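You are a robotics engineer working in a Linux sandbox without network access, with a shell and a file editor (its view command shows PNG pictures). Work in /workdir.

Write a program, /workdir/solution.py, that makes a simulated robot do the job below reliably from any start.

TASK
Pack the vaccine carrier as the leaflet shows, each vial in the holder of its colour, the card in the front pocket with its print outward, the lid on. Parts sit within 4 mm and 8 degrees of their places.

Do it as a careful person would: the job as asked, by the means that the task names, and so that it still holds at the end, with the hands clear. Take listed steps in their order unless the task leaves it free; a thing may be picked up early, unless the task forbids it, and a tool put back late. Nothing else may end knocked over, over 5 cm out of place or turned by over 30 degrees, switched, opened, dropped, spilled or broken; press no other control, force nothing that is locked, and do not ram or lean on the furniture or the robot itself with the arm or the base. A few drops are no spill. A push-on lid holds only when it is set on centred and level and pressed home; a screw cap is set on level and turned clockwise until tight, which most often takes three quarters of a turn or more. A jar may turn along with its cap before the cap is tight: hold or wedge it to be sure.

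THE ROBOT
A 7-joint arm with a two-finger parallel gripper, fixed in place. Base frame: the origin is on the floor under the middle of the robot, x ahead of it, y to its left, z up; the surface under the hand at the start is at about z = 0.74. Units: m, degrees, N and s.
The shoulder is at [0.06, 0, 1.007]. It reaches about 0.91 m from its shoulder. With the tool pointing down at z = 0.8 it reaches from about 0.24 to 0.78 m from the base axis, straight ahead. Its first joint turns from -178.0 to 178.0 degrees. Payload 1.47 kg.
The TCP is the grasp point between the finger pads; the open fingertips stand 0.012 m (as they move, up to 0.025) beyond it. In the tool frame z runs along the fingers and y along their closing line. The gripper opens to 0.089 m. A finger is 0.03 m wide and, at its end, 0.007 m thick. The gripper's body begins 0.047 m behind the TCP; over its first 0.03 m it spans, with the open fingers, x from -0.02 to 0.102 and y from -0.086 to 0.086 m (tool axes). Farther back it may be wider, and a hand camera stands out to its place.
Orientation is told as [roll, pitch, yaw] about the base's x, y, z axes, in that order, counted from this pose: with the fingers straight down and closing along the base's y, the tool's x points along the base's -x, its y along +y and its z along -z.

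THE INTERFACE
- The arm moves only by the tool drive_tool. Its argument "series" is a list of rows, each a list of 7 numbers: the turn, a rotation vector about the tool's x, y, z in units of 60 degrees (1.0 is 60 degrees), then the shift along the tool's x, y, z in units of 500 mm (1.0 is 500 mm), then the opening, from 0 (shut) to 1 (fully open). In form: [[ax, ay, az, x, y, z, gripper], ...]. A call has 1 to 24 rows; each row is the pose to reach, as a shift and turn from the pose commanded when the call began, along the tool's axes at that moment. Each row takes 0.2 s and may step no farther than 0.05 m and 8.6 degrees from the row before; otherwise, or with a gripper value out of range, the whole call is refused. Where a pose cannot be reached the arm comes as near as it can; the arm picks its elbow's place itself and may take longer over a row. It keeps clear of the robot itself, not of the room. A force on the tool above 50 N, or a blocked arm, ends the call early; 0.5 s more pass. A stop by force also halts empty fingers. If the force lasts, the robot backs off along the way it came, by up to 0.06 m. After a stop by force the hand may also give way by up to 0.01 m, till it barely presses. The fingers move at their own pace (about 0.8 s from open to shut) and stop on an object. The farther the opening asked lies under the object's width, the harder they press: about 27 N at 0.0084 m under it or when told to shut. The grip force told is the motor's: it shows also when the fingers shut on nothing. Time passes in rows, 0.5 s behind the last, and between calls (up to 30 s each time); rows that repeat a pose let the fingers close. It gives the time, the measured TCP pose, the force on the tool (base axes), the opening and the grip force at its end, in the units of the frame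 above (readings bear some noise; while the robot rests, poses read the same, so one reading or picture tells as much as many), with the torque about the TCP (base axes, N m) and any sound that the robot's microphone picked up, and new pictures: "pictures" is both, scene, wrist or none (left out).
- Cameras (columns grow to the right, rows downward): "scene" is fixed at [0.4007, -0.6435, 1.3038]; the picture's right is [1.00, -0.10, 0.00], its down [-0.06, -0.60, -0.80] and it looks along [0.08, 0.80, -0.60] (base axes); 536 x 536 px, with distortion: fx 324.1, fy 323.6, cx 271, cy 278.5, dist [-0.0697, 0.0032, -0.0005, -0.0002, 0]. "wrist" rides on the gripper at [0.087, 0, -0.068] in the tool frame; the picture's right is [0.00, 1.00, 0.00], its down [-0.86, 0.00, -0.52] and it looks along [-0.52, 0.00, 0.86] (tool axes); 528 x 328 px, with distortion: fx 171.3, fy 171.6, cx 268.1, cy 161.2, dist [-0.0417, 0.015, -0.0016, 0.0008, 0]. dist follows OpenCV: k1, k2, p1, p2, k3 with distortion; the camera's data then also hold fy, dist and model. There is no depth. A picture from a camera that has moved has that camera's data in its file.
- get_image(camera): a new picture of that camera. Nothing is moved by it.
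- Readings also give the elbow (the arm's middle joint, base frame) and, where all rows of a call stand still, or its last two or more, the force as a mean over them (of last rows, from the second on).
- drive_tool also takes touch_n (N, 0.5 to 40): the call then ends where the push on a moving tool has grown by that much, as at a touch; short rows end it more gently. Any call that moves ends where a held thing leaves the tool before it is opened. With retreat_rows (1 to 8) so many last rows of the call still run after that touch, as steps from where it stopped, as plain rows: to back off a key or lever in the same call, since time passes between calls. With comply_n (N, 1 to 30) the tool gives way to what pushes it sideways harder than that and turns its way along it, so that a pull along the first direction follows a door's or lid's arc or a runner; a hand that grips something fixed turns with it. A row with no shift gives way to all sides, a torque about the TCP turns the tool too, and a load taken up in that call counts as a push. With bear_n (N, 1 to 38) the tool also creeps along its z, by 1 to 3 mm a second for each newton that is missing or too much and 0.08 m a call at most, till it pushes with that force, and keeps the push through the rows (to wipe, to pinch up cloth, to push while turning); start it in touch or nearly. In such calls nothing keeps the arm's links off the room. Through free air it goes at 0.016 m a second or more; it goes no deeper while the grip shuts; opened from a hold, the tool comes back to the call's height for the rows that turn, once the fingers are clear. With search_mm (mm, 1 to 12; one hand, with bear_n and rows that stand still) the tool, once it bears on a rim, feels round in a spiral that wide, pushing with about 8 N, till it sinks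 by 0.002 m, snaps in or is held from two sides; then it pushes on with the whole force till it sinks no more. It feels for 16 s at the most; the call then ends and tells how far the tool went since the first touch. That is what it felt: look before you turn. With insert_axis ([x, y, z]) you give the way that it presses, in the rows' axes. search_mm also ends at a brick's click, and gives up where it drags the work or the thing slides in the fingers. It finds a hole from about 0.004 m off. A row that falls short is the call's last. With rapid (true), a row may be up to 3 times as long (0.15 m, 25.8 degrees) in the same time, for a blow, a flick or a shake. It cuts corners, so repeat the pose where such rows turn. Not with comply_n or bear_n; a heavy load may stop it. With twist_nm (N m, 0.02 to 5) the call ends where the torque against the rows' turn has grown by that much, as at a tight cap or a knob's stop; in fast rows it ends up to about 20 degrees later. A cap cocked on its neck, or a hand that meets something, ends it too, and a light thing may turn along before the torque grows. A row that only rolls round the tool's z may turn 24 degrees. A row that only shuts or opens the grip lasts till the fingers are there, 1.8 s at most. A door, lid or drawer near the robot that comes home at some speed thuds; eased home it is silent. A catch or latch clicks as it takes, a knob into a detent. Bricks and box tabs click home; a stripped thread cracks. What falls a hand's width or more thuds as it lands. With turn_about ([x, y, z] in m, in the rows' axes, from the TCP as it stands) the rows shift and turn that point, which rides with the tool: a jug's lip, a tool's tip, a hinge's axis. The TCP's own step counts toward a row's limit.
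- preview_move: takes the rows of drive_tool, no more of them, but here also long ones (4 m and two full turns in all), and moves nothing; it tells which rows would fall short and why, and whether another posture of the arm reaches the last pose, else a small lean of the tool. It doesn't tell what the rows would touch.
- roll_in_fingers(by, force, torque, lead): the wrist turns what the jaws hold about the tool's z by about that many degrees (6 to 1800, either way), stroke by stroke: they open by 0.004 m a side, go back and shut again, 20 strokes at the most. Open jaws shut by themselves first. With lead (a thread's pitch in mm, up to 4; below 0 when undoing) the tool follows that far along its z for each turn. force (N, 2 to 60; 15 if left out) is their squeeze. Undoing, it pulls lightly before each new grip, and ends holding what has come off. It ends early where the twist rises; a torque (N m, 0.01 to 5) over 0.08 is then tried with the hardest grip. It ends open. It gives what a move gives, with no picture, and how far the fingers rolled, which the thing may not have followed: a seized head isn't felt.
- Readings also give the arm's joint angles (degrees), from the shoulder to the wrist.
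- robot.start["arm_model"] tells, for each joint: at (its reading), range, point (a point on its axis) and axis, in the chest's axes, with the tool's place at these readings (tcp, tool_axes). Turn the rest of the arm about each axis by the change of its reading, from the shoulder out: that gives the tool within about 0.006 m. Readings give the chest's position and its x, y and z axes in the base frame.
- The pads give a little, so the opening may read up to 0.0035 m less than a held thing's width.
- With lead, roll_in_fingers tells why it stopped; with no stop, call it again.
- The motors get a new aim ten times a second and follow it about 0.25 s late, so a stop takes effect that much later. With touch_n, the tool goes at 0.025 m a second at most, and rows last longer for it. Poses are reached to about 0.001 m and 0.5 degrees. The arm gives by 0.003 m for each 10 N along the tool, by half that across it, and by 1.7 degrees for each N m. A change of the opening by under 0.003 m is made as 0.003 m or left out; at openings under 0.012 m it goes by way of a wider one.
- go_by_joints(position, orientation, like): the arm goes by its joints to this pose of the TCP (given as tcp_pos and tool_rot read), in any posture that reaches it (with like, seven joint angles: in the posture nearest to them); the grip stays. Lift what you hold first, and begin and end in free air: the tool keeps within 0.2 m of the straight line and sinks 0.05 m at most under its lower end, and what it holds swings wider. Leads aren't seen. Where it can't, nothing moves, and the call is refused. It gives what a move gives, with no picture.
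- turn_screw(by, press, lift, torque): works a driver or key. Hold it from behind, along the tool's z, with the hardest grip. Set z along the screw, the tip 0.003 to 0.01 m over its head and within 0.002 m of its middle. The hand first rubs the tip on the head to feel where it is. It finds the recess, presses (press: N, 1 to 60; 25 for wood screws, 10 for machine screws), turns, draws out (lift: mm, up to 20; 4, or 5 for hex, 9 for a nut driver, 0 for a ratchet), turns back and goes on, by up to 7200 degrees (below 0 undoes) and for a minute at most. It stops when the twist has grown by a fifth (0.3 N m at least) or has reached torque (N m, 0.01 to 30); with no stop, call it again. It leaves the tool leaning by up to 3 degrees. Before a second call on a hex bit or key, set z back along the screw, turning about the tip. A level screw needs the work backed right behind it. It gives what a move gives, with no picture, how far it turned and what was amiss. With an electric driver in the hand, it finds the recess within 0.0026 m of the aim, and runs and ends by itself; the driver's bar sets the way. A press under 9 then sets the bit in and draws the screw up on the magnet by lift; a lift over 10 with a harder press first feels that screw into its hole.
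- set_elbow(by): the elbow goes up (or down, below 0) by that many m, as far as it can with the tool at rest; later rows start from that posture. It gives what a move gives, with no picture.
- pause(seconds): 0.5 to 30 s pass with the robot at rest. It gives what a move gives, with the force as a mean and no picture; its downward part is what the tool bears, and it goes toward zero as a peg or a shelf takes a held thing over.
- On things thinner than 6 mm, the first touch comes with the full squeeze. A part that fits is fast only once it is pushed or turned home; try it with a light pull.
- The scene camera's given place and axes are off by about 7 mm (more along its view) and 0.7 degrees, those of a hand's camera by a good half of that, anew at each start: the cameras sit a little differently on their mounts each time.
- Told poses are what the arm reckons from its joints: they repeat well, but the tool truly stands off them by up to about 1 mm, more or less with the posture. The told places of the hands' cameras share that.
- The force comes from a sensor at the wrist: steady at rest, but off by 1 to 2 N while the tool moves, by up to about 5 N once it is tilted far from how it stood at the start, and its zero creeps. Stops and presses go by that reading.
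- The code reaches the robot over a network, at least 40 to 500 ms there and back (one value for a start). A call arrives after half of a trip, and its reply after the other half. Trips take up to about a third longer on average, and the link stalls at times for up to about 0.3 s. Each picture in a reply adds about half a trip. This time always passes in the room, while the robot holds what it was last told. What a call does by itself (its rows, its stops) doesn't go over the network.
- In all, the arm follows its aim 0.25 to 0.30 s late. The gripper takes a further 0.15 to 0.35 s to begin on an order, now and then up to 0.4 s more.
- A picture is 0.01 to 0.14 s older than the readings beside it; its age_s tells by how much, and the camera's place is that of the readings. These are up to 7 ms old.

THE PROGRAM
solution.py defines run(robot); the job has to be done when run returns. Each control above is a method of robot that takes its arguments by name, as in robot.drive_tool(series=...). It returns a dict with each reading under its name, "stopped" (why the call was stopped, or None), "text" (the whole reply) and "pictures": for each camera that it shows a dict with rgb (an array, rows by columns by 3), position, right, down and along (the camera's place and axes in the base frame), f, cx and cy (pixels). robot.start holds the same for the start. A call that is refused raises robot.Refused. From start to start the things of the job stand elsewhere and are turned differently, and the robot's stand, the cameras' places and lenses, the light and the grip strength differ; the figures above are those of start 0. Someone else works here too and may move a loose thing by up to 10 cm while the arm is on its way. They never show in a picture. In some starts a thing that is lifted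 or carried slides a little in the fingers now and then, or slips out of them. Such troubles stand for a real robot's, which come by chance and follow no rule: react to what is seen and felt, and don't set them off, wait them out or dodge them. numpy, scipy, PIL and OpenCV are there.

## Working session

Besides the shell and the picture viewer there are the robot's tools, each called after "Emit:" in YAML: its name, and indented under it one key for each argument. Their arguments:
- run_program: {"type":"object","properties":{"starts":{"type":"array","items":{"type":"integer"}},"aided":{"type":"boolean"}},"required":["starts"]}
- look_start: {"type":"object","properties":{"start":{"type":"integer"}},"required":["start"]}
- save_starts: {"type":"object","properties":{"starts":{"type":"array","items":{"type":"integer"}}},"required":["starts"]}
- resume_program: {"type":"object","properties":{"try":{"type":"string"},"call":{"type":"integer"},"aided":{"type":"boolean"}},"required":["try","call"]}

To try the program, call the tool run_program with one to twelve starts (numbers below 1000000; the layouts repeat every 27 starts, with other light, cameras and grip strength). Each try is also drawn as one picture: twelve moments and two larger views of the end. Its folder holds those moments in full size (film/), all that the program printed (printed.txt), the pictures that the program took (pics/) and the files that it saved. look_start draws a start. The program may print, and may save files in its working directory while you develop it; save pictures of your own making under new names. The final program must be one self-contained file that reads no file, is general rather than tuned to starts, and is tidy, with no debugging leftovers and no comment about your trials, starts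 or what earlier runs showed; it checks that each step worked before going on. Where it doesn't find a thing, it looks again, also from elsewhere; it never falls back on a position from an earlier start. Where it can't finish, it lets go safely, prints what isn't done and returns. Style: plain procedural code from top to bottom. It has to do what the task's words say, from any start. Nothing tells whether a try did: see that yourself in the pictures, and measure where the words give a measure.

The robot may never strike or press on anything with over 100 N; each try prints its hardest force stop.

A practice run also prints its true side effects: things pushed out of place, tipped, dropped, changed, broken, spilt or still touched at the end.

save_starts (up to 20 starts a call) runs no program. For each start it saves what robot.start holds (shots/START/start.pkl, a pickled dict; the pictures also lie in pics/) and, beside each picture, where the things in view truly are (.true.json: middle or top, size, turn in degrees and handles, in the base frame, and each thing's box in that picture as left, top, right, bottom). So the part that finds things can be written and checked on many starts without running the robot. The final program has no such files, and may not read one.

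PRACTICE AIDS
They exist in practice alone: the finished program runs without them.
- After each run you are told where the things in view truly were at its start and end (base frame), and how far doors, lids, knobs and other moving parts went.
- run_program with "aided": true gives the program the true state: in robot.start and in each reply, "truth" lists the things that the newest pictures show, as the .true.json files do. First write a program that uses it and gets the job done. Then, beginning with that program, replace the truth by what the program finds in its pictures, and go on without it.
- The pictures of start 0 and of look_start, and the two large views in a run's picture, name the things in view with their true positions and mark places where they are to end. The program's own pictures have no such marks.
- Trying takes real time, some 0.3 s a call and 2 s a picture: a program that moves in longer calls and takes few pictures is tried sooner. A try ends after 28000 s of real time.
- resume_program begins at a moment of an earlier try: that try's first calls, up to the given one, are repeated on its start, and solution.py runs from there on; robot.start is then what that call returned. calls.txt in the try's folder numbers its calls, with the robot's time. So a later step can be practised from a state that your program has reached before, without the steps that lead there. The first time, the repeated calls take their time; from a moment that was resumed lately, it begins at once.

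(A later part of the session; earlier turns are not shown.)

```bash
cd /workdir && cat src/a_models.py src/b_vision.py
```

```text
"""Packs the vaccine carrier in the order of its leaflet.

Every thing has a small model: boxes for clearance and hiding, edges and colour
spots for finding it in the wrist camera's pictures. Lengths are in m and angles in
degrees. A thing's frame lies in the middle of its underside, y along its length.
"""
import cv2
import numpy as np
from numpy.linalg import inv, norm
from scipy.spatial.transform import Rotation

STATE = {}


# ---------------------------------------------------------------- frames and boxes

DOWN = np.diag([-1.0, 1.0, -1.0, 1.0])


def frame(x=0.0, y=0.0, z=0.0, yaw=0.0, pitch=0.0, roll=0.0):
    pose = np.eye(4)
    pose[:3, :3] = Rotation.from_euler('xyz', [roll, pitch, yaw], degrees=True).as_matrix()
    pose[:3, 3] = x, y, z
    return pose


def nudge(step):
    """The frame of a shift and a rotation vector (radians)."""
    pose = frame(*step[:3])
    pose[:3, :3] = Rotation.from_rotvec(step[3:6]).as_matrix()
    return pose


def apply(pose, points):
    return np.asarray(points) @ pose[:3, :3].T + pose[:3, 3]


def yaw_of(pose):
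    return np.degrees(np.arctan2(pose[1, 0], pose[0, 0]))


def tilt_of(pose):
    return np.degrees(np.arccos(min(1.0, pose[2, 2])))


def wrap(angle, period=360):
    return (angle + period / 2) % period - period / 2


def unit(vectors):
    return vectors / np.maximum(norm(vectors, axis=-1, keepdims=True), 1e-12)


def box(x0, x1, y0, y1, z0, z1):
    """One box as five rows: middle, half sizes and three axes."""
    low, high = np.array([x0, y0, z0]), np.array([x1, y1, z1])
    return np.array([[(low + high) / 2, abs(high - low) / 2, *np.eye(3)]])


def block(half_x, half_y, z0, z1):
    return box(-half_x, half_x, -half_y, half_y, z0, z1)


def moved(boxes, pose):
    result = boxes.copy()
    result[:, 0] = apply(pose, boxes[:, 0])
    result[:, 2:] = boxes[:, 2:] @ pose[:3, :3].T
    return result


def around(boxes, times):
    return np.concatenate([moved(boxes, frame(yaw=360 * k / times)) for k in range(times)])


def lowest(boxes):
    return (boxes[:, 0, 2] - (abs(boxes[:, 2:, 2]) * boxes[:, 1]).sum(1)).min()


def gap(first, second):
    """The least clearance between two sets of boxes, below zero where they overlap."""
    apart = first[:, None, 0] - second[None, :, 0]
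    spans = norm(first[:, 1], axis=1)[:, None] + norm(second[:, 1], axis=1)
    i, j = np.nonzero(norm(apart, axis=2) < spans + 0.02)
    a, b = first[i], second[j]
    crossed = np.cross(a[:, 2:, None], b[:, None, 2:]).reshape(-1, 9, 3)
    axes = unit(np.concatenate([a[:, 2:], b[:, 2:], crossed], axis=1))
    room = abs(np.einsum('nki,ni->nk', axes, apart[i, j]))
    for boxes in a, b:
        room -= np.einsum('nkj,nj->nk', abs(axes @ boxes[:, 2:].transpose(0, 2, 1)), boxes[:, 1])
    return np.where(room == 0, -1, room).max(1).min(initial=0.02)


def hidden(eye, points, boxes, grow, own=False):
    """Which points the boxes hide from the eye; a thing's own box never hides what lies on it."""
    start = np.einsum('mij,mj->mi', boxes[:, 2:], eye - boxes[:, 0])
    ray = np.einsum('mij,nj->nmi', boxes[:, 2:], points - eye) + 1e-12
    near = (-np.sign(ray) * (boxes[:, 1] + grow) - start) / ray
    far = (np.sign(ray) * (boxes[:, 1] + grow) - start) / ray
    enter, leave = near.max(2), far.min(2)
    hit = (enter < leave) & (enter > 0) & (enter < 1)
    return (hit & (leave < 1) if own else hit).any(1)


# ---------------------------------------------------------------- the hand

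def tip_length(width):
    """How far the fingertips stand beyond the TCP at this opening."""
    return np.sqrt(0.055 ** 2 - (width / 2 - 0.0088) ** 2) - 0.030


def hand_boxes(width):
    pad, tip = width / 2, tip_length(width)
    finger = np.concatenate([
        box(-0.0155, 0.0155, pad, pad + 0.007, tip - 0.012, tip),
        box(-0.0155, 0.0155, pad, pad + 0.014, tip - 0.036, tip - 0.012),
        box(-0.012, 0.012, pad, pad + 0.024, tip - 0.050, tip - 0.036),
        box(-0.012, 0.012, pad - 0.002, pad + 0.034, tip - 0.068, tip - 0.050),
        box(-0.008, 0.008, pad - 0.01, 0.052 + 0.41 * width, -0.075, tip - 0.064)])
    return np.concatenate([
        around(finger, 2), block(0.027, 0.054, -0.10, -0.047), block(0.045, 0.054, -0.26, -0.10),
        box(0.075, 0.114, -0.016, 0.016, -0.097, -0.059), box(-0.06, -0.03, -0.02, 0.02, -0.12, -0.075)])


# ---------------------------------------------------------------- models of the things

LIGHT, RED, GREEN, BLUE = np.array([[0.3, 0.59, 0.11], [1, 0, 0], [0, 1, 0], [0, 0, 1]])
TINT = {'green': GREEN - RED, 'orange': RED - BLUE, 'blue': BLUE - RED, 'red': RED - GREEN,
        'yellow': (RED + GREEN) / 2 - BLUE}
# Each colour's hue, the spread about it and the least saturation.
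HUES = {'green': (128, 36, 0.2), 'orange': (26, 15, 0.4), 'yellow': (50, 13, 0.28),
        'blue': (218, 20, 0.38), 'red': (3, 20, 0.26)}
ALWAYS, FAR, NEAR = 0, 1, -1
POINT, ALONG, INWARD, FACING, CHANNEL = (slice(k, k + 3) for k in range(0, 15, 3))
CONTRAST, EITHER, GROUP = 15, 16, 17


def edge(points, along, inward, channel, contrast, facing=(0, 0, 0), either=False):
    """Edge samples: brighter in the channel on the inward side (or on either side), and
    only to be used from where `facing` points."""
    rows = np.zeros((len(points), 18))
    rows[:, POINT], rows[:, ALONG], rows[:, INWARD] = points, along, inward
    rows[:, FACING], rows[:, CHANNEL] = facing, channel
    rows[:, CONTRAST], rows[:, EITHER] = contrast, either
    return rows


def line(start, end, count, inward, channel, contrast, facing=(0, 0, 0), either=False):
    points = np.linspace(start, end, 2 * count + 1)[1::2]
    return edge(points, unit(np.subtract(end, start)), inward, channel, contrast, facing, either)


def outline(half_x, half_y, z, counts, channel, contrast, side=ALWAYS, either=False, at=(0, 0)):
    """A level rectangle; side tells whether only its far or its near edges count."""
    rows, middle = [], np.array([*at, z])
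    for out, count in zip(np.array([[0, 1, 0], [1, 0, 0], [0, -1, 0], [-1, 0, 0]]), counts * 2):
        centre = middle + out * [half_x, half_y, 0]
        span = 0.85 * out[[1, 0, 2]] * [half_x, half_y, 0]
        rows.append(line(centre - span, centre + span, count, -out, channel, contrast, -side * out, either))
    return np.vstack(rows)


def ring(radius, z, channel, contrast, side, rise=0.0, either=False):
    """A level circle; rise (1 or -1) tells that its colour lies above or below it."""
    angles = np.arange(20) * np.pi / 10
    out = np.stack([np.cos(angles), np.sin(angles), 0 * angles], axis=1)
    inward = (-rise * out + [0, 0, rise]) if rise else -out
    return edge(radius * out + [0, 0, z], np.cross([0, 0, 1], out), inward, channel, contrast, -side * out, either)


def spots(colour, xs, ys, z):
    return [(x, y, z, colour) for x in xs for y in ys]


def model(boxes, edges, marks, period):
    """period is the least turn about z that leaves the thing looking the same (0: round)."""
    for group, rows in enumerate(edges):
        rows[:, GROUP] = group
    return {'boxes': np.concatenate(boxes), 'edges': np.vstack(edges), 'period': period,
            'spots': np.array([mark[:3] for mark in marks]), 'colours': [mark[3] for mark in marks]}


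RIM, CORNERS, POSTS, RAILS, PLATFORM, BAR = 0.1475, 0.132, 0.100, 0.054, 0.044, 0.058
BAYS = {'green': -0.036, 'orange': 0.036}
CELLS = (-0.0465, -0.0155, 0.0155, 0.0465)


def carrier_model(empty):
    """The carrier with the labels on its floor, or by its rim alone."""
    sides = [box(0.1025, 0.125, -0.125, 0.125, 0, RIM), box(0.0685, 0.1025, 0.0685, 0.1025, 0, CORNERS),
             box(0.0585, 0.0685, 0.0585, 0.0685, 0, POSTS)]
    rails = [box(0.0115, 0.0175, -0.056, 0.056, 0, RAILS), box(0.0545, 0.0595, -0.056, 0.056, 0, RAILS),
             box(-0.056, 0.056, 0.065, 0.069, 0, RAILS)]
    boxes = [around(np.concatenate(sides), 4), around(np.concatenate(rails), 2),
             block(0.0685, 0.0685, 0, PLATFORM), box(-0.132, -0.125, -0.033, 0.033, 0.048, 0.110)]
    edges = [outline(0.1102, 0.1102, RIM, (18, 18), RED, 60), outline(0.1023, 0.1023, RIM, (12, 12), -LIGHT, 25)]
    marks = spots('blue', (-0.118, 0.118), (-0.09, 0, 0.09), RIM) + spots('blue', (-0.09, 0, 0.09), (-0.118, 0.118), RIM)
    if not empty:
        return model(boxes, edges, marks, 90)
    edges += [outline(0.016, 0.060, PLATFORM, (3, 8), -RED, 40, at=(BAYS['green'], 0)),
              outline(0.0157, 0.0597, PLATFORM, (3, 8), -BLUE, 40, at=(BAYS['orange'], 0))]
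    for colour, x in BAYS.items():
        marks += spots(colour, (x - 0.012, x + 0.012), (-0.055, 0.055), PLATFORM)
    return model(boxes, edges, marks, 360)


def holder_model(colour):
    lit = GREEN if colour == 'green' else RED
    cells = np.vstack([outline(0.0121, 0.0121, 0.0275, (3, 3), -lit, 25, at=(0, y)) for y in CELLS])
    edges = [cells, outline(0.0167, 0.063, 0.0277, (4, 12), TINT[colour], 35, FAR)]
    marks = spots(colour, (-0.0145, 0.0145), CELLS, 0.028) + spots(colour, (0,), (-0.031, 0, 0.031), 0.028)
    return model([block(0.017, 0.063, 0, 0.028)], edges, marks, 180)


def vial_model(colour):
    edges = [ring(0.0085, 0.047, TINT[colour], 35, FAR), ring(0.0085, 0.045, TINT[colour], 35, NEAR, 1),
             ring(0.011, 0.028, -BLUE, 14, NEAR, -1), ring(0.011, 0.0212, -BLUE, 14, NEAR, 1),
             ring(0.011, 0.003, LIGHT, 15, NEAR, 1, either=True)]
    marks = spots(colour, (-0.004, 0, 0.004), (-0.004, 0, 0.004), 0.047)
    return model([block(0.011, 0.011, 0, 0.036), block(0.0085, 0.0085, 0.036, 0.047)], edges, marks, 0)


def pack_model():
    edges = [ring(0.0106, 0.1093, TINT['blue'], 35, FAR), outline(0.014, 0.0658, 0.0848, (4, 12), LIGHT, 20),
             outline(0.0145, 0.066, 0.004, (4, 12), LIGHT, 15, NEAR, either=True)]
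    marks = spots('blue', (-0.005, 0, 0.005), (-0.005, 0, 0.005), 0.110)
    marks += spots('plain', (-0.008, 0.008), (-0.055, -0.04, 0.04, 0.055), 0.085)
    return model([block(0.015, 0.0665, 0, 0.087), block(0.011, 0.011, 0.087, 0.110)], edges, marks, 180)


def thermometer_model():
    edges = [outline(0.0058, 0.019, 0.05, (3, 8), -TINT['yellow'], 30),
             outline(0.009, 0.025, 0.049, (4, 10), TINT['yellow'], 35, FAR),
             outline(0.008, 0.024, 0.001, (4, 10), TINT['yellow'], 25, NEAR)]
    marks = spots('yellow', (-0.005, 0, 0.005), (-0.022, 0.022), 0.05) + spots('plain', (0,), (-0.012, 0, 0.012), 0.05)
    return model([block(0.009, 0.025, 0, 0.05)], edges, marks, 180)


def cover_model(held):
    """The foam cover; while it is held, its tab lies in the fingers' shade."""
    edges = [outline(0.0663, 0.0663, 0.0125, (12, 12), LIGHT, 12, either=True)]
    if not held:
        edges.append(outline(0.0085, 0.0293, 0.031, (4, 12), LIGHT, 12, either=True))
    marks = spots('plain', (-0.05, -0.03, 0.03, 0.05), (-0.05, 0, 0.05), 0.013)
    return model([block(0.0665, 0.0665, 0, 0.013), block(0.009, 0.030, 0.013, 0.031)], edges, marks, 180)


def card_model():
    front = (-1, 0, 0)
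    band = [line((-0.001, -0.025, z), (-0.001, 0.025, z), 10, (rise, 0, rise), TINT['red'], 35, front)
            for z, rise in ((0.087, 1), (0.109, -1))]
    sides = [line((x, y, 0.032), (x, y, 0.108), 12, (0, -y, 0), LIGHT, 20, (x, 0, 0), either=True)
             for x in (-0.001, 0.001) for y in (-0.0275, 0.0275)]
    top = line((0, -0.025, 0.110), (0, 0.025, 0.110), 10, (1, 0, -1), LIGHT, 20, (1, 0, 0), either=True)
    marks = [mark for z in (0.091, 0.106) for mark in spots('red', (-0.001,), (-0.022, -0.008, 0.008, 0.022), z)]
    marks += spots('plain', (-0.001,), (-0.02, 0, 0.02), 0.07)
    return model([block(0.001, 0.0275, 0, 0.110)], [np.vstack(band), np.vstack(sides), top], marks, 360)


def lid_model():
    edges = [outline(0.1247, 0.1247, 0.028, (14, 14), LIGHT, 25), outline(0.0085, 0.054, 0.063, (3, 14), TINT['blue'], 35, FAR),
             outline(0.0073, 0.040, 0.052, (0, 12), TINT['blue'], 25, NEAR)]
    marks = spots('blue', (0,), np.linspace(-0.045, 0.045, 7), 0.065)
    marks += spots('plain', (-0.1, -0.05, 0.05, 0.1), (-0.1, 0.1), 0.030)
    return model([block(0.125, 0.125, 0.009, 0.030), block(0.101, 0.101, 0, 0.009), block(0.0085, 0.055, 0.030, 0.065)],
                 edges, marks, 180)


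MODELS = {'empty carrier': carrier_model(True), 'carrier': carrier_model(False), 'lid': lid_model(), 'pack': pack_model(),
          'green holder': holder_model('green'), 'orange holder': holder_model('orange'),
          'green vial': vial_model('green'), 'orange vial': vial_model('orange'),
          'thermometer': thermometer_model(), 'card': card_model(), 'cover': cover_model(False), 'held cover': cover_model(True)}
COUNTS = {'lid': 1, 'pack': 4, 'green holder': 1, 'orange holder': 1, 'green vial': 4, 'orange vial': 4,
          'thermometer': 1, 'card': 1, 'cover': 1}


def boxes_of(things):
    return np.concatenate([np.zeros((0, 5, 3))] + [moved(MODELS[t['kind']]['boxes'], t['pose']) for t in things])


def others(thing):
    return [other for other in STATE['things'] if other is not thing]


def family(thing):
    return thing['kind'].split()[-1]


def height_of(thing):
    boxes = MODELS[thing['kind']]['boxes']
    return (boxes[:, 0, 2] + boxes[:, 1, 2]).max()


def top_of(thing):
    return apply(thing['pose'], [0, 0, height_of(thing)])


# ---------------------------------------------------------------- pictures

def balanced(rgb):
    """The picture without its colour cast, which is taken from its bright, nearly grey parts."""
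    pixels = cv2.GaussianBlur(rgb, (0, 0), 1.5).reshape(-1, 3)
    low, high = pixels.min(1), pixels.max(1)
    white = 1 + ((low > 0.65 * high) * (high < 250) * (high / 255) ** 6) @ pixels
    return rgb * (white[1] / white)


def make_view(picture, tool, width):
    told = np.eye(4)
    told[:3] = np.array([picture[key] for key in ('right', 'down', 'along', 'position')]).T
    rgb = balanced(np.asarray(picture['rgb'], np.float32))
    return {'rgb': rgb, 'told': told, 'tool': tool, 'hand': moved(hand_boxes(width), tool),
            'hsv': cv2.cvtColor(cv2.GaussianBlur(rgb, (0, 0), 0.6), cv2.COLOR_RGB2HSV),
            'lens': (picture['f'], picture.get('fy', picture['f']), picture['cx'], picture['cy'],
                     *picture.get('dist', np.zeros(5)))}


def camera_of(view):
    return view['told'] @ STATE['mount']


def project(view, points):
    """The pixels of base-frame points, and which of them lie in the picture."""
    fx, fy, cx, cy, k1, k2, p1, p2, k3 = view['lens']
    local = apply(inv(camera_of(view)), points)
    depth = np.maximum(local[..., 2], 1e-3)
    x, y = np.clip(local[..., 0] / depth, -3, 3), np.clip(local[..., 1] / depth, -3, 3)
    r2 = x * x + y * y
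    radial = 1 + r2 * (k1 + r2 * (k2 + r2 * k3))
    u = fx * (x * radial + 2 * p1 * x * y + p2 * (r2 + 2 * x * x)) + cx
    v = fy * (y * radial + p1 * (r2 + 2 * y * y) + 2 * p2 * x * y) + cy
    rows, columns = view['rgb'].shape[:2]
    inside = (depth > 0.03) & (r2 < 3.4) & (u > 3) & (u < columns - 4) & (v > 3) & (v < rows - 4)
    return np.stack([u, v], axis=-1), inside


def sample(image, pixels, method=cv2.INTER_LINEAR):
    return cv2.remap(image, pixels.astype(np.float32), None, method, borderMode=cv2.BORDER_REPLICATE)


def coloured(hsv, colour):
    chroma = hsv[..., 1] * hsv[..., 2]
    if colour == 'plain':
        return ((hsv[..., 1] < 0.3) | (chroma < 22)) & (hsv[..., 2] > 20)
    hue, spread, saturation = HUES[colour]
    return (abs(wrap(hsv[..., 0] - hue)) < spread) & (hsv[..., 1] > saturation) & (chroma > 9)


def visible(view, points, own, rest):
    eye = camera_of(view)[:3, 3]
    return (project(view, points)[1] & ~hidden(eye, points, view['hand'], 0.0015)
            & ~hidden(eye, points, own, 0.0005, own=True) & ~hidden(eye, points, rest, 0.001))


# ---------------------------------------------------------------- fitting a model to pictures

def steepest(rise, steps, contrast, span):
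    """The step at which each row of rises peaks, rather near the middle than far out (nan: too faint)."""
    before, here, after, steps = rise[:, :-2], rise[:, 1:-1], rise[:, 2:], steps[1:-1]
    peaks = np.where((here >= before) & (here > after), here, 0)
    best = np.argmax(np.minimum(peaks, 2 * contrast[:, None]) * np.exp(-0.7 * (steps / span) ** 2), axis=1)
    a, b, c, strength = (table[np.arange(len(best)), best] for table in (before, here, after, peaks))
    offset = steps[best] + 0.125 * (a - c) / np.minimum(a - 2 * b + c, -1e-6)
    return np.where(strength < np.maximum(3.5, 0.25 * contrast), np.nan, offset)


def trace(view, kind, pose, rest, span):
    """Looks for the picture's edges within span pixels of the model's edges that are in sight.

    Gives those edges' rows and points, each one's offset in pixels (nan if it isn't found)
    and how that offset depends on the point's place."""
    edges = MODELS[kind]['edges']
    points, turn = apply(pose, edges[:, POINT]), pose[:3, :3].T
    facing = (edges[:, FACING] @ turn * unit(camera_of(view)[:3, 3] - points)).sum(1)
    keep = (facing >= 0) & visible(view, points, moved(MODELS[kind]['boxes'], pose), rest)
    edges, points = edges[keep], points[keep]
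    if not keep.any():
        return edges, points, np.zeros(0), points
    pixels = project(view, points)[0]
    slope = (project(view, points[:, None] + 1e-5 * np.eye(3))[0] - pixels[:, None]) / 1e-5
    along = unit(np.einsum('ni,nij->nj', edges[:, ALONG] @ turn, slope))
    across = along[:, ::-1] * [-1, 1]
    across *= np.sign(np.einsum('ni,nij,nj->n', edges[:, INWARD] @ turn, slope, across))[:, None]
    steps = np.arange(-span - 1.25, span + 1.3, 0.25)
    strip = pixels[:, None] + steps[:, None] * across[:, None]
    colour = sum(sample(view['rgb'], strip + k * along[:, None], cv2.INTER_CUBIC) for k in (-1, 0, 1)) / 3
    profile, contrast = np.einsum('nsc,nc->ns', colour, edges[:, CHANNEL]), edges[:, CONTRAST]
    rise = profile[:, 4:] - profile[:, :-4]
    offset = steepest(np.where(edges[:, EITHER, None] > 0, abs(rise), rise), steps[2:-2], contrast, span)
    # In deep shade a tint hardly shows; its edge is then taken where the light falls as the colour gets purer.
    purity, light = profile / (colour.max(2) + 10), colour @ LIGHT
    fall = (light[:, :-4] - light[:, 4:]) * (purity[:, 4:] - purity[:, :-4] > 0.04)
    tinted = abs(edges[:, CHANNEL].sum(1)) < 0.01
    offset = np.where(tinted & np.isnan(offset), steepest(fall, steps[2:-2], contrast, span), offset)
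    return edges, points, offset, np.einsum('nij,nj->ni', slope, across)


def levers(pivot, points, pull):
    """How the offsets change with small shifts and turns of the points in the pivot's axes."""
    pull = pull @ pivot[:3, :3]
    return np.hstack([pull, np.cross(apply(inv(pivot), points), pull)])


def fit(kind, pose, views, rest, freedom, pivot=None, spans=(3, 2, 1.5), calibrate=False):
    """Moves a model onto the pictures' edges. freedom holds the likely size of the three shifts
    and three turns in the pivot's frame; with calibrate, the camera's mount is fitted as well.

    Gives the pose, the share of edges and of colour spots that agree, and the number of edges in sight."""
    shape = MODELS[kind]
    pivot = pose if pivot is None else pivot
    groups = int(shape['edges'][-1, GROUP]) + 1
    mount = [0.004] * 3 + [0.008] * 3 if calibrate else [0] * 6
    scale = np.hstack([freedom[:3], np.radians(freedom[3:]), mount, [0.2] * groups])
    total, start, mounted = np.zeros(len(scale)), pose, STATE['mount']
    for span in spans:
        rows, errors, seen = [], [], 0
        for view in views:
            edges, points, offset, pull = trace(view, kind, pose, rest, span)
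            found = np.isfinite(offset)
            seen += len(found)
            bias = np.eye(groups)[edges[:, GROUP].astype(int)]
            rows.append(np.hstack([levers(pivot, points, pull), -levers(camera_of(view), points, pull), bias])[found])
            errors.append(offset[found])
        rows, errors = np.vstack(rows) * scale, np.hstack(errors)
        errors += rows[:, :12] @ total[:12]
        for width in np.array([3, 1.5, 1, 1]) * max(0.35, span / 5):
            weights = 1 / (1 + ((errors - rows @ total) / width) ** 2) / 0.5 ** 2
            total = np.linalg.solve(rows.T * weights @ rows + np.eye(len(scale)), rows.T @ (weights * errors))
        pose = pivot @ nudge((total * scale)[:6]) @ inv(pivot) @ start
        STATE['mount'] = mounted @ nudge((total * scale)[6:12])
    agree = (abs(errors - rows @ total) < 0.7).sum() / max(seen, 1)
    return {'pose': pose, 'edges': agree, 'colour': colour_match(kind, pose, views, rest), 'seen': seen}


def merit(result):
    return result['edges'] * (0.5 + 0.5 * np.fmin(result['colour'], 1)) * (result['seen'] >= 10)


def best_fit(kind, poses, views, rest, freedom, pivot):
    """The best of the fits from several guesses; the first guess is the likeliest and wins a close race."""
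    first = fit(kind, poses[0], views, rest, freedom, pivot)
    rival = max((fit(kind, pose, views, rest, freedom, pivot, spans=(7, 4, 2.5, 1.5)) for pose in poses), key=merit)
    return rival if merit(rival) > merit(first) + 0.17 else first


def colour_match(kind, pose, views, rest):
    """The least share, over the model's colours, of its spots in sight that show their colour (nan: none in sight)."""
    shape, matches = MODELS[kind], {}
    points = apply(pose, shape['spots'])
    for view in views:
        if kind == 'card' and apply(inv(pose), camera_of(view)[:3, 3])[0] > -0.03:
            continue
        shown = visible(view, points, moved(shape['boxes'], pose), rest)
        hsv = sample(view['hsv'], project(view, points)[0][None], cv2.INTER_NEAREST)[0]
        for k in np.flatnonzero(shown):
            matches.setdefault(shape['colours'][k], []).append(coloured(hsv[k], shape['colours'][k]))
    return min((np.mean(hits) for hits in matches.values()), default=np.nan)


# ---------------------------------------------------------------- searching a picture

GRID = 0.002


def guesses(kind, view, middle, radius, floor, count):
    """The likeliest upright poses of a thing near a place, from a level map of one picture."""
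    shape = MODELS[kind]
    edges = shape['edges'][shape['edges'][:, ALONG][:, 2] == 0]
    edges = edges[::1 + len(edges) // 90]
    size = norm(np.vstack([edges[:, POINT], shape['spots']])[:, :2], axis=1).max()
    stride, border = 1 + int(size / 0.09), int(size / GRID) + 2
    cells = np.arange(-int(radius / GRID) - border, int(radius / GRID) + border + 1) * GRID
    xs, ys = np.meshgrid(middle[0] + cells, middle[1] + cells, indexing='ij')
    inner, maps = len(cells) - 2 * border, {}

    def level(z):
        if z not in maps:
            pixels, inside = project(view, np.stack([xs, ys, np.full_like(xs, floor + z)], axis=-1))
            rgb = sample(view['rgb'], pixels)
            maps[z] = (inside, sample(view['hsv'], pixels, cv2.INTER_NEAREST),
                       cv2.Sobel(rgb, -1, 0, 1, scale=0.25), cv2.Sobel(rgb, -1, 1, 0, scale=0.25))
        return maps[z]

    def evidence(z, colour=None, channel=None, contrast=None, either=None, sector=None):
        key = z, colour, channel, contrast, either, sector
        if key not in maps:
            inside, hsv, rise_x, rise_y = level(z)
            if colour:
                value = coloured(hsv, colour).astype(np.float32)
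            else:
                cos, sin = np.float32(np.cos(sector * np.pi / 8)), np.float32(np.sin(sector * np.pi / 8))
                rise_x, rise_y = rise_x @ np.float32(channel), rise_y @ np.float32(channel)
                across, along = cos * rise_x + sin * rise_y, cos * rise_y - sin * rise_x
                value = np.clip(((abs(across) if either else across) - 0.7 * abs(along)) / contrast, 0, 1)
            maps[key] = cv2.dilate((100 * value * inside).astype(np.uint16), np.ones((stride, stride), np.uint8))
        return maps[key]

    def window(table, point):
        i, j = border + np.rint(point[:2] / GRID).astype(int)
        return table[i:i + inner:stride, j:j + inner:stride]

    yaws = np.arange(0, shape['period'] or 1, min(8, np.degrees(1.5 * stride * GRID / size)))
    best = best_yaw = 0
    for yaw in yaws:
        turn = frame(yaw=yaw)
        inward = apply(turn, edges[:, INWARD])
        sectors = np.rint(np.arctan2(inward[:, 1], inward[:, 0]) * 8 / np.pi).astype(int) % 16
        lines = sum(window(evidence(point[2], None, tuple(row[CHANNEL]), row[CONTRAST], row[EITHER], sector), point)
                    for row, point, sector in zip(edges, apply(turn, edges[:, POINT]), sectors))
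        colours = sum(window(evidence(point[2], colour), point)
                      for point, colour in zip(apply(turn, shape['spots']), shape['colours']))
        score = lines.astype(np.float32) * colours / (1e4 * len(edges) * len(shape['spots']))
        best_yaw, best = np.where(score > best, yaw, best_yaw), np.maximum(score, best)
    xs, ys, poses = window(xs, np.zeros(2)), window(ys, np.zeros(2)), []
    while len(poses) < count and best.max() > 0.1:
        peak = np.unravel_index(best.argmax(), best.shape)
        poses.append(frame(xs[peak], ys[peak], floor, best_yaw[peak]))
        best[np.hypot(xs - xs[peak], ys - ys[peak]) < 0.015] = 0
    return poses
```

```bash
cd /workdir && cat src/c_motion.py src/d_find.py src/e_plan.py
```

```text
# ---------------------------------------------------------------- moving the arm

REACH, FOLDED, FULL_OPENING = 0.638, 0.22, 0.0897
HOME, PLAIN_POSTURE = (0.42, 0.08, 1.08, -168), [12, -15, 0, 110, 0, 80, 0]


def note(reply):
    STATE['reply'] = reply
    STATE['tool'] = frame(*reply['tcp_pos'], *reply['tool_rot'][::-1]) @ DOWN
    if STATE['held']:
        STATE['held']['pose'] = STATE['tool'] @ STATE['held']['hold']
    return reply


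def stretch(tool):
    """How far this tool pose stretches the arm, from the shoulder to the wrist."""
    wrist = tool[:3, 3] - 0.247 * tool[:3, 2] - STATE['shoulder']
    along = wrist @ tool[:3, 2]
    return np.hypot(along, norm(wrist - along * tool[:3, 2]) - 0.076)


def within_reach(tool):
    inward = frame(*(-0.001 * unit(tool[:2, 3] - STATE['shoulder'][:2])))
    while stretch(tool) > REACH + 0.002 and norm(tool[:2, 3]) > 0.3:
        tool = inward @ tool
    return tool


def arm_boxes(tool, width):
    """The hand and the wrist, which stands off the tool's axis toward the shoulder."""
    x, y, _ = apply(inv(tool), STATE['shoulder'])
    wrist = moved(box(-0.04, 0.105, -0.075, 0.075, -0.28, -0.21), frame(yaw=np.degrees(np.arctan2(y, x))))
    return moved(np.concatenate([hand_boxes(width), wrist]), tool)


def outward(point):
    """The heading over this point that leaves the last joint in the middle of its range."""
    return 180 + np.degrees(np.arctan2(point[1], point[0] - STATE['shoulder'][0]))


def coordinates(tool, last_joint=0.0):
    """Place, heading, pitch and roll; the heading is counted the way the last joint can turn."""
    roll, pitch, heading = Rotation.from_matrix((tool @ DOWN)[:3, :3]).as_euler('xyz', degrees=True)
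    middle = outward(tool[:3, 3]) - last_joint
    return np.array([*tool[:3, 3], middle + wrap(heading - middle), pitch, roll])


def feels_foam():
    """Foam gives way to the fingers and shows only by a faint, noisy grip force."""
    return (STATE['reply']['gripper_force'] > 0.45
            or any(note(STATE['robot'].pause(seconds=0.5))['gripper_force'] > 0.45 for _ in range(3)))


def slipped(thing):
    if thing['kind'] == 'cover':
        return not feels_foam()
    return STATE['reply']['width'] < STATE['opening'] + 0.4 * (thing['grip']['width'] - STATE['opening'])


def drive(poses, **options):
    """Runs the poses as rows. Tells whether a touch ended them; a slip or any other stop is raised."""
    rows = []
    for pose in poses:
        step = inv(STATE['tool']) @ pose
        turn = Rotation.from_matrix(step[:3, :3]).as_rotvec(degrees=True)
        rows.append([float(value) for value in (*turn / 60, *step[:3, 3] / 0.5, STATE['opening'] / FULL_OPENING)])
    reply = note(STATE['robot'].drive_tool(series=rows, **options))
    stop, held = reply['stopped'] or '', STATE['held']
    if held and slipped(held):
        STATE['held'] = None
        forget(held)
        raise RuntimeError(f"the {held['kind']} slipped out of the fingers")
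    if stop and 'as was asked' not in stop and 'left the tool' not in stop:
        STATE['headroom'] = min(STATE['headroom'] + 0.02, 0.065)
        raise RuntimeError('the arm was stopped on its way')
    return 'as was asked' in stop


def glide(goal, pace=0.04, **options):
    """Moves along a straight line, pace m a row at the most. Tells whether a touch ended the move."""
    for _ in range(12):
        start = coordinates(STATE['tool'], STATE['reply']['joint angles'][6])
        change = coordinates(goal) - start
        count = max(norm(change[:3]) / pace, (abs(change[3]) + norm(change[4:])) / 7.5, 1)
        shares = np.linspace(0, 1, int(np.ceil(count)) + 1)[1:]
        if pace > 0.01 and count > 1:
            shares = np.cumsum(np.hstack([0.3, 0.7, np.ones(len(shares) - 1), 0.7, 0.3]))
            shares /= shares[-1]
        poses = [within_reach(frame(*(start + share * change)) @ DOWN) for share in shares[:22]]
        if drive(poses + poses[-1:] * 2, **options):
            return True
        if STATE['reply']['stopped']:
            continue
        if norm(STATE['tool'][:3, 3] - poses[-1][:3, 3]) > 0.008:
            break
        if len(shares) <= 22:
            return False
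    STATE['awkward'] = True
    raise RuntimeError('the arm fell short of its goal')


def set_opening(width):
    STATE['opening'] = float(np.clip(width, 0, FULL_OPENING))
    for _ in range(3):
        drive([STATE['tool']] * 3)
        if not STATE['reply']['stopped']:
            break
    return STATE['reply']['width']


def raised(tool, height):
    return frame(z=height) @ tool


def backed(tool, distance):
    """The tool pose, drawn back upward in the plane of its pads."""
    closing = tool[:3, 1]
    return frame(*(distance * unit([0, 0, 1] - closing[2] * closing))) @ tool


def overhead(tool):
    """The tool pose, raised till the hand and its load pass over everything on the table."""
    boxes = hand_boxes(STATE['opening'])
    held, headroom = STATE['held'], STATE['headroom']
    if held:
        boxes = np.concatenate([boxes, moved(MODELS[held['kind']]['boxes'], held['hold'])])
        headroom += 0.002 * abs(held['grip']['roll'])
    top = max([STATE['table'] + RIM] + [-lowest(moved(boxes_of([thing]), DOWN)) for thing in others(held)])
    return raised(tool, max(0.0, top + headroom - lowest(moved(boxes, tool))))


def rise(pace=0.04):
    above = overhead(STATE['tool'])
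    if above[2, 3] > STATE['tool'][2, 3] + 0.002:
        glide(above, pace)


def travel(goal):
    """Goes up, across and down to a pose."""
    rise()
    glide(overhead(goal))
    if overhead(goal)[2, 3] > goal[2, 3] + 0.001:
        glide(goal)


def unwind():
    """Brings an arm that has worked itself into an awkward posture back to its plain one, high above the table."""
    if STATE['awkward'] or abs(STATE['reply']['joint angles'][2]) > 80:
        rise()
        lift = np.clip(HOME[2] - STATE['tool'][2, 3], 0, 0.08)
        drive([raised(STATE['tool'], lift * row / 4) for row in range(1, 5)])
        STATE['awkward'] = False
        note(STATE['robot'].go_by_joints(position=list(HOME[:3]), orientation=[0, 0, HOME[3]], like=PLAIN_POSTURE))


def look():
    picture = STATE['robot'].get_image(camera='wrist')['pictures']['wrist']
    return make_view(picture, STATE['tool'], STATE['reply']['width'])


def watch(point, distance, heading, pitch, roll=0.0):
    """Takes a picture with the point in the clear part of the wrist camera's view."""
    if not STATE['held']:
        unwind()
    back = frame(*(np.array([0.26, 0, -0.966]) * distance - STATE['camera']))
    while pitch > 0 and stretch(frame(*point, heading, pitch, roll) @ DOWN @ back) < FOLDED:
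        pitch -= 3
    tool = within_reach(frame(*point, heading, pitch, roll) @ DOWN @ back)
    while gap(arm_boxes(tool, STATE['opening']), boxes_of(others(STATE['held']))) < 0.012:
        tool = within_reach(raised(tool, 0.01))
    travel(overhead(tool) if STATE['held'] else tool)
    return look()


# ---------------------------------------------------------------- finding the things

TRAY = 0.004
CALIBRATION_VIEWS = ((-115, 5, 0.27), (-65, 28, 0.20), (15, 0, 0.23), (65, 28, 0.20), (115, 8, 0.26))
# Viewpoints as shifts along x and y, a turn from the outward heading, and a pitch.
AROUND = ((0, 0, 0, 20), (-0.12, 0, -70, 10), (0, 0, 80, 10))
STATIONS = (((-0.29, -0.36, -50, 10), (-0.02, -0.30, 0, 20), (-0.15, 0.38, 0, 20), (0.02, 0.28, 0, 25)),
            ((0.05, -0.42, 0, 35), (-0.33, -0.46, -40, 5), (-0.20, -0.12, 80, 10), (-0.20, 0.18, 60, 10), (-0.10, 0.52, 0, 25)))


def standing(kind, shift=0.008, height=0.004):
    """The freedom of a thing that stands upright."""
    return shift, shift, height, 0, 0, 600 * shift if MODELS[kind]['period'] else 0


def measure(thing, views, shift=0.004, height=0.002):
    """Fits a known, standing thing to the pictures anew."""
    return fit(thing['kind'], thing['pose'], views, boxes_of(others(thing)), standing(thing['kind'], shift, height))


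def search(kind, views, middle, radius, known, count=1):
    """The best fits of a kind near a place that do not stand in a known thing or in each other."""
    rest, results, chosen = boxes_of(known), [], []
    floor = STATE['table'] + (0 if 'carrier' in kind or kind == 'lid' else TRAY)
    for view in views:
        for pose in guesses(kind, view, middle, radius, floor, count + 1 + COUNTS.get(kind, 1)):
            if gap(moved(MODELS[kind]['boxes'], pose), rest) > -0.008:
                results.append(fit(kind, pose, views, rest, standing(kind), spans=(4, 2.5, 1.5)))
        chosen = []
        for result in sorted(results, key=merit, reverse=True):
            boxes = moved(MODELS[kind]['boxes'], result['pose'])
            sound = (merit(result) > 0.45 and result['colour'] > 0.2 and abs(result['pose'][2, 3] - floor) < 0.01
                     and result['seen'] > 0.3 * len(MODELS[kind]['edges']))
            if sound and len(chosen) < count and gap(boxes, boxes_of(chosen)) > -0.004:
                chosen.append(dict(result, kind=kind, packed=False))
        if len(chosen) == count and merit(chosen[-1]) > 0.8:
            break
    return chosen


def spot_carrier(kind, places):
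    """Looks at one place after the other till the carrier is seen; gives its pose and the picture."""
    for x, y in places:
        point = np.array([x, y, STATE['table']])
        view = watch(point, 0.45, outward(point), 22)
        for result in search(kind, [view], point, 0.25, [STATE['held']] if STATE['held'] else []):
            return result['pose'], view
    raise RuntimeError('the carrier is not to be seen')


def find_carrier():
    """Finds the carrier and, on it, the table's height and how the wrist camera sits on its mount."""
    pose, view = spot_carrier('empty carrier', ((0.60, 0.12), (0.55, -0.15), (0.50, 0.38)))
    point = apply(pose, [0, 0, RIM])
    views = [view] + [watch(point, distance, outward(point) + turn, pitch) for turn, pitch, distance in CALIBRATION_VIEWS]
    for spans in (6, 4, 3), (2, 1.5):
        result = fit('empty carrier', pose, views, boxes_of([]), standing('carrier'), spans=spans, calibrate=True)
        pose = result['pose']
    if merit(result) < 0.7:
        STATE['mount'] = np.eye(4)
        raise RuntimeError('the pictures of the carrier do not agree')
    STATE['table'] = pose[2, 3]
    STATE['carrier'] = {'kind': 'carrier', 'pose': pose, 'packed': True}
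    STATE['things'] = [STATE['carrier']]


def shift_carrier(pose):
    """Notes that the carrier, with all that is in it, stands at this pose."""
    turn = yaw_of(pose) - yaw_of(STATE['carrier']['pose'])
    change = pose @ frame(yaw=wrap(turn, 90) - turn) @ inv(STATE['carrier']['pose'])
    for thing in STATE['things']:
        if thing['packed']:
            thing['pose'] = change @ thing['pose']


def track_carrier(view):
    """Updates the carrier's pose from a picture, and looks for it anew if the picture shows that it is gone.

    Tells whether it stood where it was thought to."""
    carrier = STATE['carrier']
    result = measure(carrier, [view], 0.002, 0.0001)
    if result['seen'] < 20:
        return True
    if merit(result) > 0.6:
        shift = norm((result['pose'] - carrier['pose'])[:2, 3])
        shift_carrier(result['pose'])
        return shift < 0.002
    x, y = carrier['pose'][:2, 3]
    pose, view = spot_carrier('carrier', ((x, y), (x - 0.05, y - 0.15), (x - 0.05, y + 0.15)))
    point = apply(pose, [0, 0, RIM])
    views = [view] + [watch(point, 0.26, outward(point) + turn, 15) for turn in (-70, 70)]
    load = boxes_of([STATE['held']] if STATE['held'] else [])
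    shift_carrier(fit('carrier', pose, views, load, standing('carrier'))['pose'])
    return False


def missing(kind):
    return COUNTS[kind] - sum(thing['kind'] == kind for thing in STATE['things'])


def forget(thing):
    """Strikes a thing from the known ones and notes where it was last thought to be."""
    STATE['things'] = others(thing)
    STATE['last places'].append(thing['pose'][:3, 3])


def review(view, point):
    """Checks the loose things near a point that the picture shows well; raises if any of them is gone."""
    gone = []
    for thing in STATE['things']:
        if not thing['packed'] and norm(thing['pose'][:2, 3] - point[:2]) < 0.2:
            result = measure(thing, [view])
            if result['seen'] > 0.3 * len(MODELS[thing['kind']]['edges']) and merit(result) < 0.25:
                gone.append(thing)
    for thing in gone:
        forget(thing)
    if gone:
        raise RuntimeError(f"the {gone[0]['kind']} is no longer where it was")


def views_from(stations, middle, distance):
    points = [np.array([middle[0] + x, middle[1] + y, STATE['table'] + 0.04]) for x, y, _, _ in stations]
    return [watch(point, distance, outward(point) + turn, pitch) for point, (_, _, turn, pitch) in zip(points, stations)]


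def survey():
    """Looks for the missing parts: around where they were last seen, then over the whole table."""
    while STATE['last places']:
        point = STATE['last places'].pop()
        views = views_from(AROUND, point, 0.26) if any(map(missing, COUNTS)) else []
        for kind in filter(missing, COUNTS):
            STATE['things'] += search(kind, views, point, 0.15, STATE['things'], missing(kind))
    middle, views = STATE['carrier']['pose'][:3, 3], []
    for stations in STATIONS:
        if any(map(missing, COUNTS)):
            views += views_from(stations, middle, 0.33)
        for side in -0.28, 0.30:
            near = sorted(views, key=lambda view: abs(view['told'][1, 3] - middle[1] - side))
            near = [view for view in near if abs(view['told'][1, 3] - middle[1] - side) < 0.36]
            for kind in filter(missing, COUNTS):
                STATE['things'] += search(kind, near, middle + [-0.05, side, 0], 0.31, STATE['things'], missing(kind))


# ---------------------------------------------------------------- choosing a grasp

IMPOSSIBLE = 100
PITCHES = (0, 5, 10, 15, 20, 25)
LEADS = {'holder': 0.060, 'vial': 0.060, 'thermometer': 0.060, 'pack': 0.120, 'cover': 0.040, 'card': 0.050, 'lid': 0.030}


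def grasp(width, point, heading, pitch, roll=0, cost=0.0):
    """A way to hold a thing: the tool's pose in its frame, with the fingertips' middle at the point."""
    tool = frame(*point, heading, 0, roll) @ frame(pitch=pitch) @ DOWN @ frame(z=-tip_length(width))
    return {'tool': tool, 'width': width, 'roll': roll, 'cost': cost + abs(pitch - 8) / 15 + abs(roll) / 3}


def dip(pitch):
    """How far the lower corner of a pitched fingertip lies under its middle."""
    return 0.0155 * np.sin(np.radians(abs(pitch)))


def grasps_for(name):
    if name == 'holder':
        # Where no finger fits beside a holder, its other wall is pinched, with a finger's corner in a cell.
        return ([grasp(0.034, (0, 0, 0.0135 + dip(p)), h, p) for h in (90, 270) for p in (*PITCHES, 30, 35)]
                + [grasp(0.0047, apply(frame(yaw=h), (cell - 0.009, side, 0.0275)), h, 35, cost=10 + 100 * abs(cell))
                   for h in (90, 270) for cell in CELLS for side in (-0.0146, 0.0146)])
    if name == 'vial':
        return [grasp(0.017, (0, 0, 0.039), h, p) for h in range(30, 331, 30) for p in PITCHES]
    if name == 'thermometer':
        return [grasp(0.018 if h % 180 else 0.050, apply(frame(yaw=h), (x, 0, 0.05 - depth)), h, p, cost=(0.016 - depth + abs(x)) * 200)
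                for h in (0, 90, 180, 270) for p in (-20, -10, *PITCHES, 35) for depth in (0.011, 0.016) for x in (-0.012, 0, 0.012)]
    if name == 'pack':
        return [grasp(0.022, apply(frame(yaw=h), (x, 0, max(0.095, 0.0905 + dip(p)))), h, p, cost=abs(x) * 200 + 6 * bool(h % 180))
                for h in (-15, 0, 15, 165, 180, 195) for p in (-10, -5, *PITCHES, 30) for x in np.linspace(-0.006, 0.006, 5)]
    if name == 'cover':
        return [grasp(0.018 if h % 180 else 0.060, (0, 0, 0.016 + dip(p)), h, p, cost=0 if h % 180 else 8)
                for h in (0, 90, 180, 270) for p in (-10, *PITCHES)]
    if name == 'card':
        return [grasp(0.002, (0, 0, 0.098 + dip(p)), h, p, cost=p / 8) for h in (90, 270) for p in (0, 5, 10, 15)]
    # A far lid is reached with the hand rolled about the handle's bar.
    return [grasp(0.017, apply(frame(0, 0, BAR, h, 0, r), [0, 0, abs(r) / 6000 - 0.012]), h, p, r)
            for h in (90, 270) for p in (*PITCHES, 30, 35) for r in range(-30, 31, 5)]


def approach_opening(choice):
    return max(choice['width'] + 0.014, 0.02)


def release_opening(choice):
    return max(choice['width'] + 0.006 + abs(choice['roll']) / 4000, 0.013)


def effort(tool, opening, lift, obstacles):
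    """How awkward a tool pose is: tight, stretched or twisted. lift is how far it must rise straight."""
    twist = abs(coordinates(tool)[3] - outward(tool[:3, 3]))
    reach = max(stretch(tool), stretch(raised(tool, lift)))
    if twist > 140 or reach > REACH or stretch(tool) < FOLDED:
        return IMPOSSIBLE * 10
    room = gap(arm_boxes(tool, opening), obstacles)
    return IMPOSSIBLE * (room < 0) + 1000 * max(0, 0.005 - room) + 100 * max(0, reach - 0.615) + (twist / 100) ** 2


def placing_effort(choice, place, seat, obstacles):
    """The way into a place runs straight down from above the rim; where that is out of reach, at a slant as far as its guides."""
    pose = place['base']['pose'] @ seat
    tool, floor = raised(pose @ choice['tool'], place['drop']), pose[2, 3] - STATE['table']
    guides = min([height for _, height in place['detour']], default=place['entry'] + 0.014)
    return min(effort(tool, release_opening(choice), RIM + 0.012 - floor, obstacles),
               effort(tool, release_opening(choice), guides - floor, obstacles) + 8)


def choose(thing, place):
    """The grasp, and the way to sit in its place, that suit both the picking and the placing best."""
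    obstacles, lead = boxes_of(others(thing)), LEADS[family(thing)]
    best, least = None, IMPOSSIBLE
    options = [(choice['cost'] + effort(thing['pose'] @ choice['tool'], approach_opening(choice), lead, obstacles), choice)
               for choice in grasps_for(family(thing))]
    for picking, choice in sorted(options, key=lambda option: option[0]):
        for seat, cost in place['seats']:
            if picking + cost < least:
                total = picking + cost + placing_effort(choice, place, seat, obstacles)
                if total < least:
                    best, least = dict(choice, seat=seat, effort=total), total
    return best


def place_in(base, x, y, z, yaws, entry, leans=(0,), drop=0.0, detour=()):
    """A place in the frame of a thing of the base kind. entry is the height at which its guides begin, and detour lists the
    shifts along x and heights that lead there. A part may be let go leaning, or as much as drop above its seat."""
    pivot = frame(z=0.005)
    seats = [(frame(x, y, z) @ pivot @ frame(pitch=lean) @ inv(pivot) @ frame(yaw=yaw), abs(lean) * 0.4)
             for yaw in yaws for lean in leans]
    return {'base': base, 'pose': frame(x, y, z, yaws[0]), 'seats': seats, 'entry': entry, 'drop': drop, 'detour': detour}
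```

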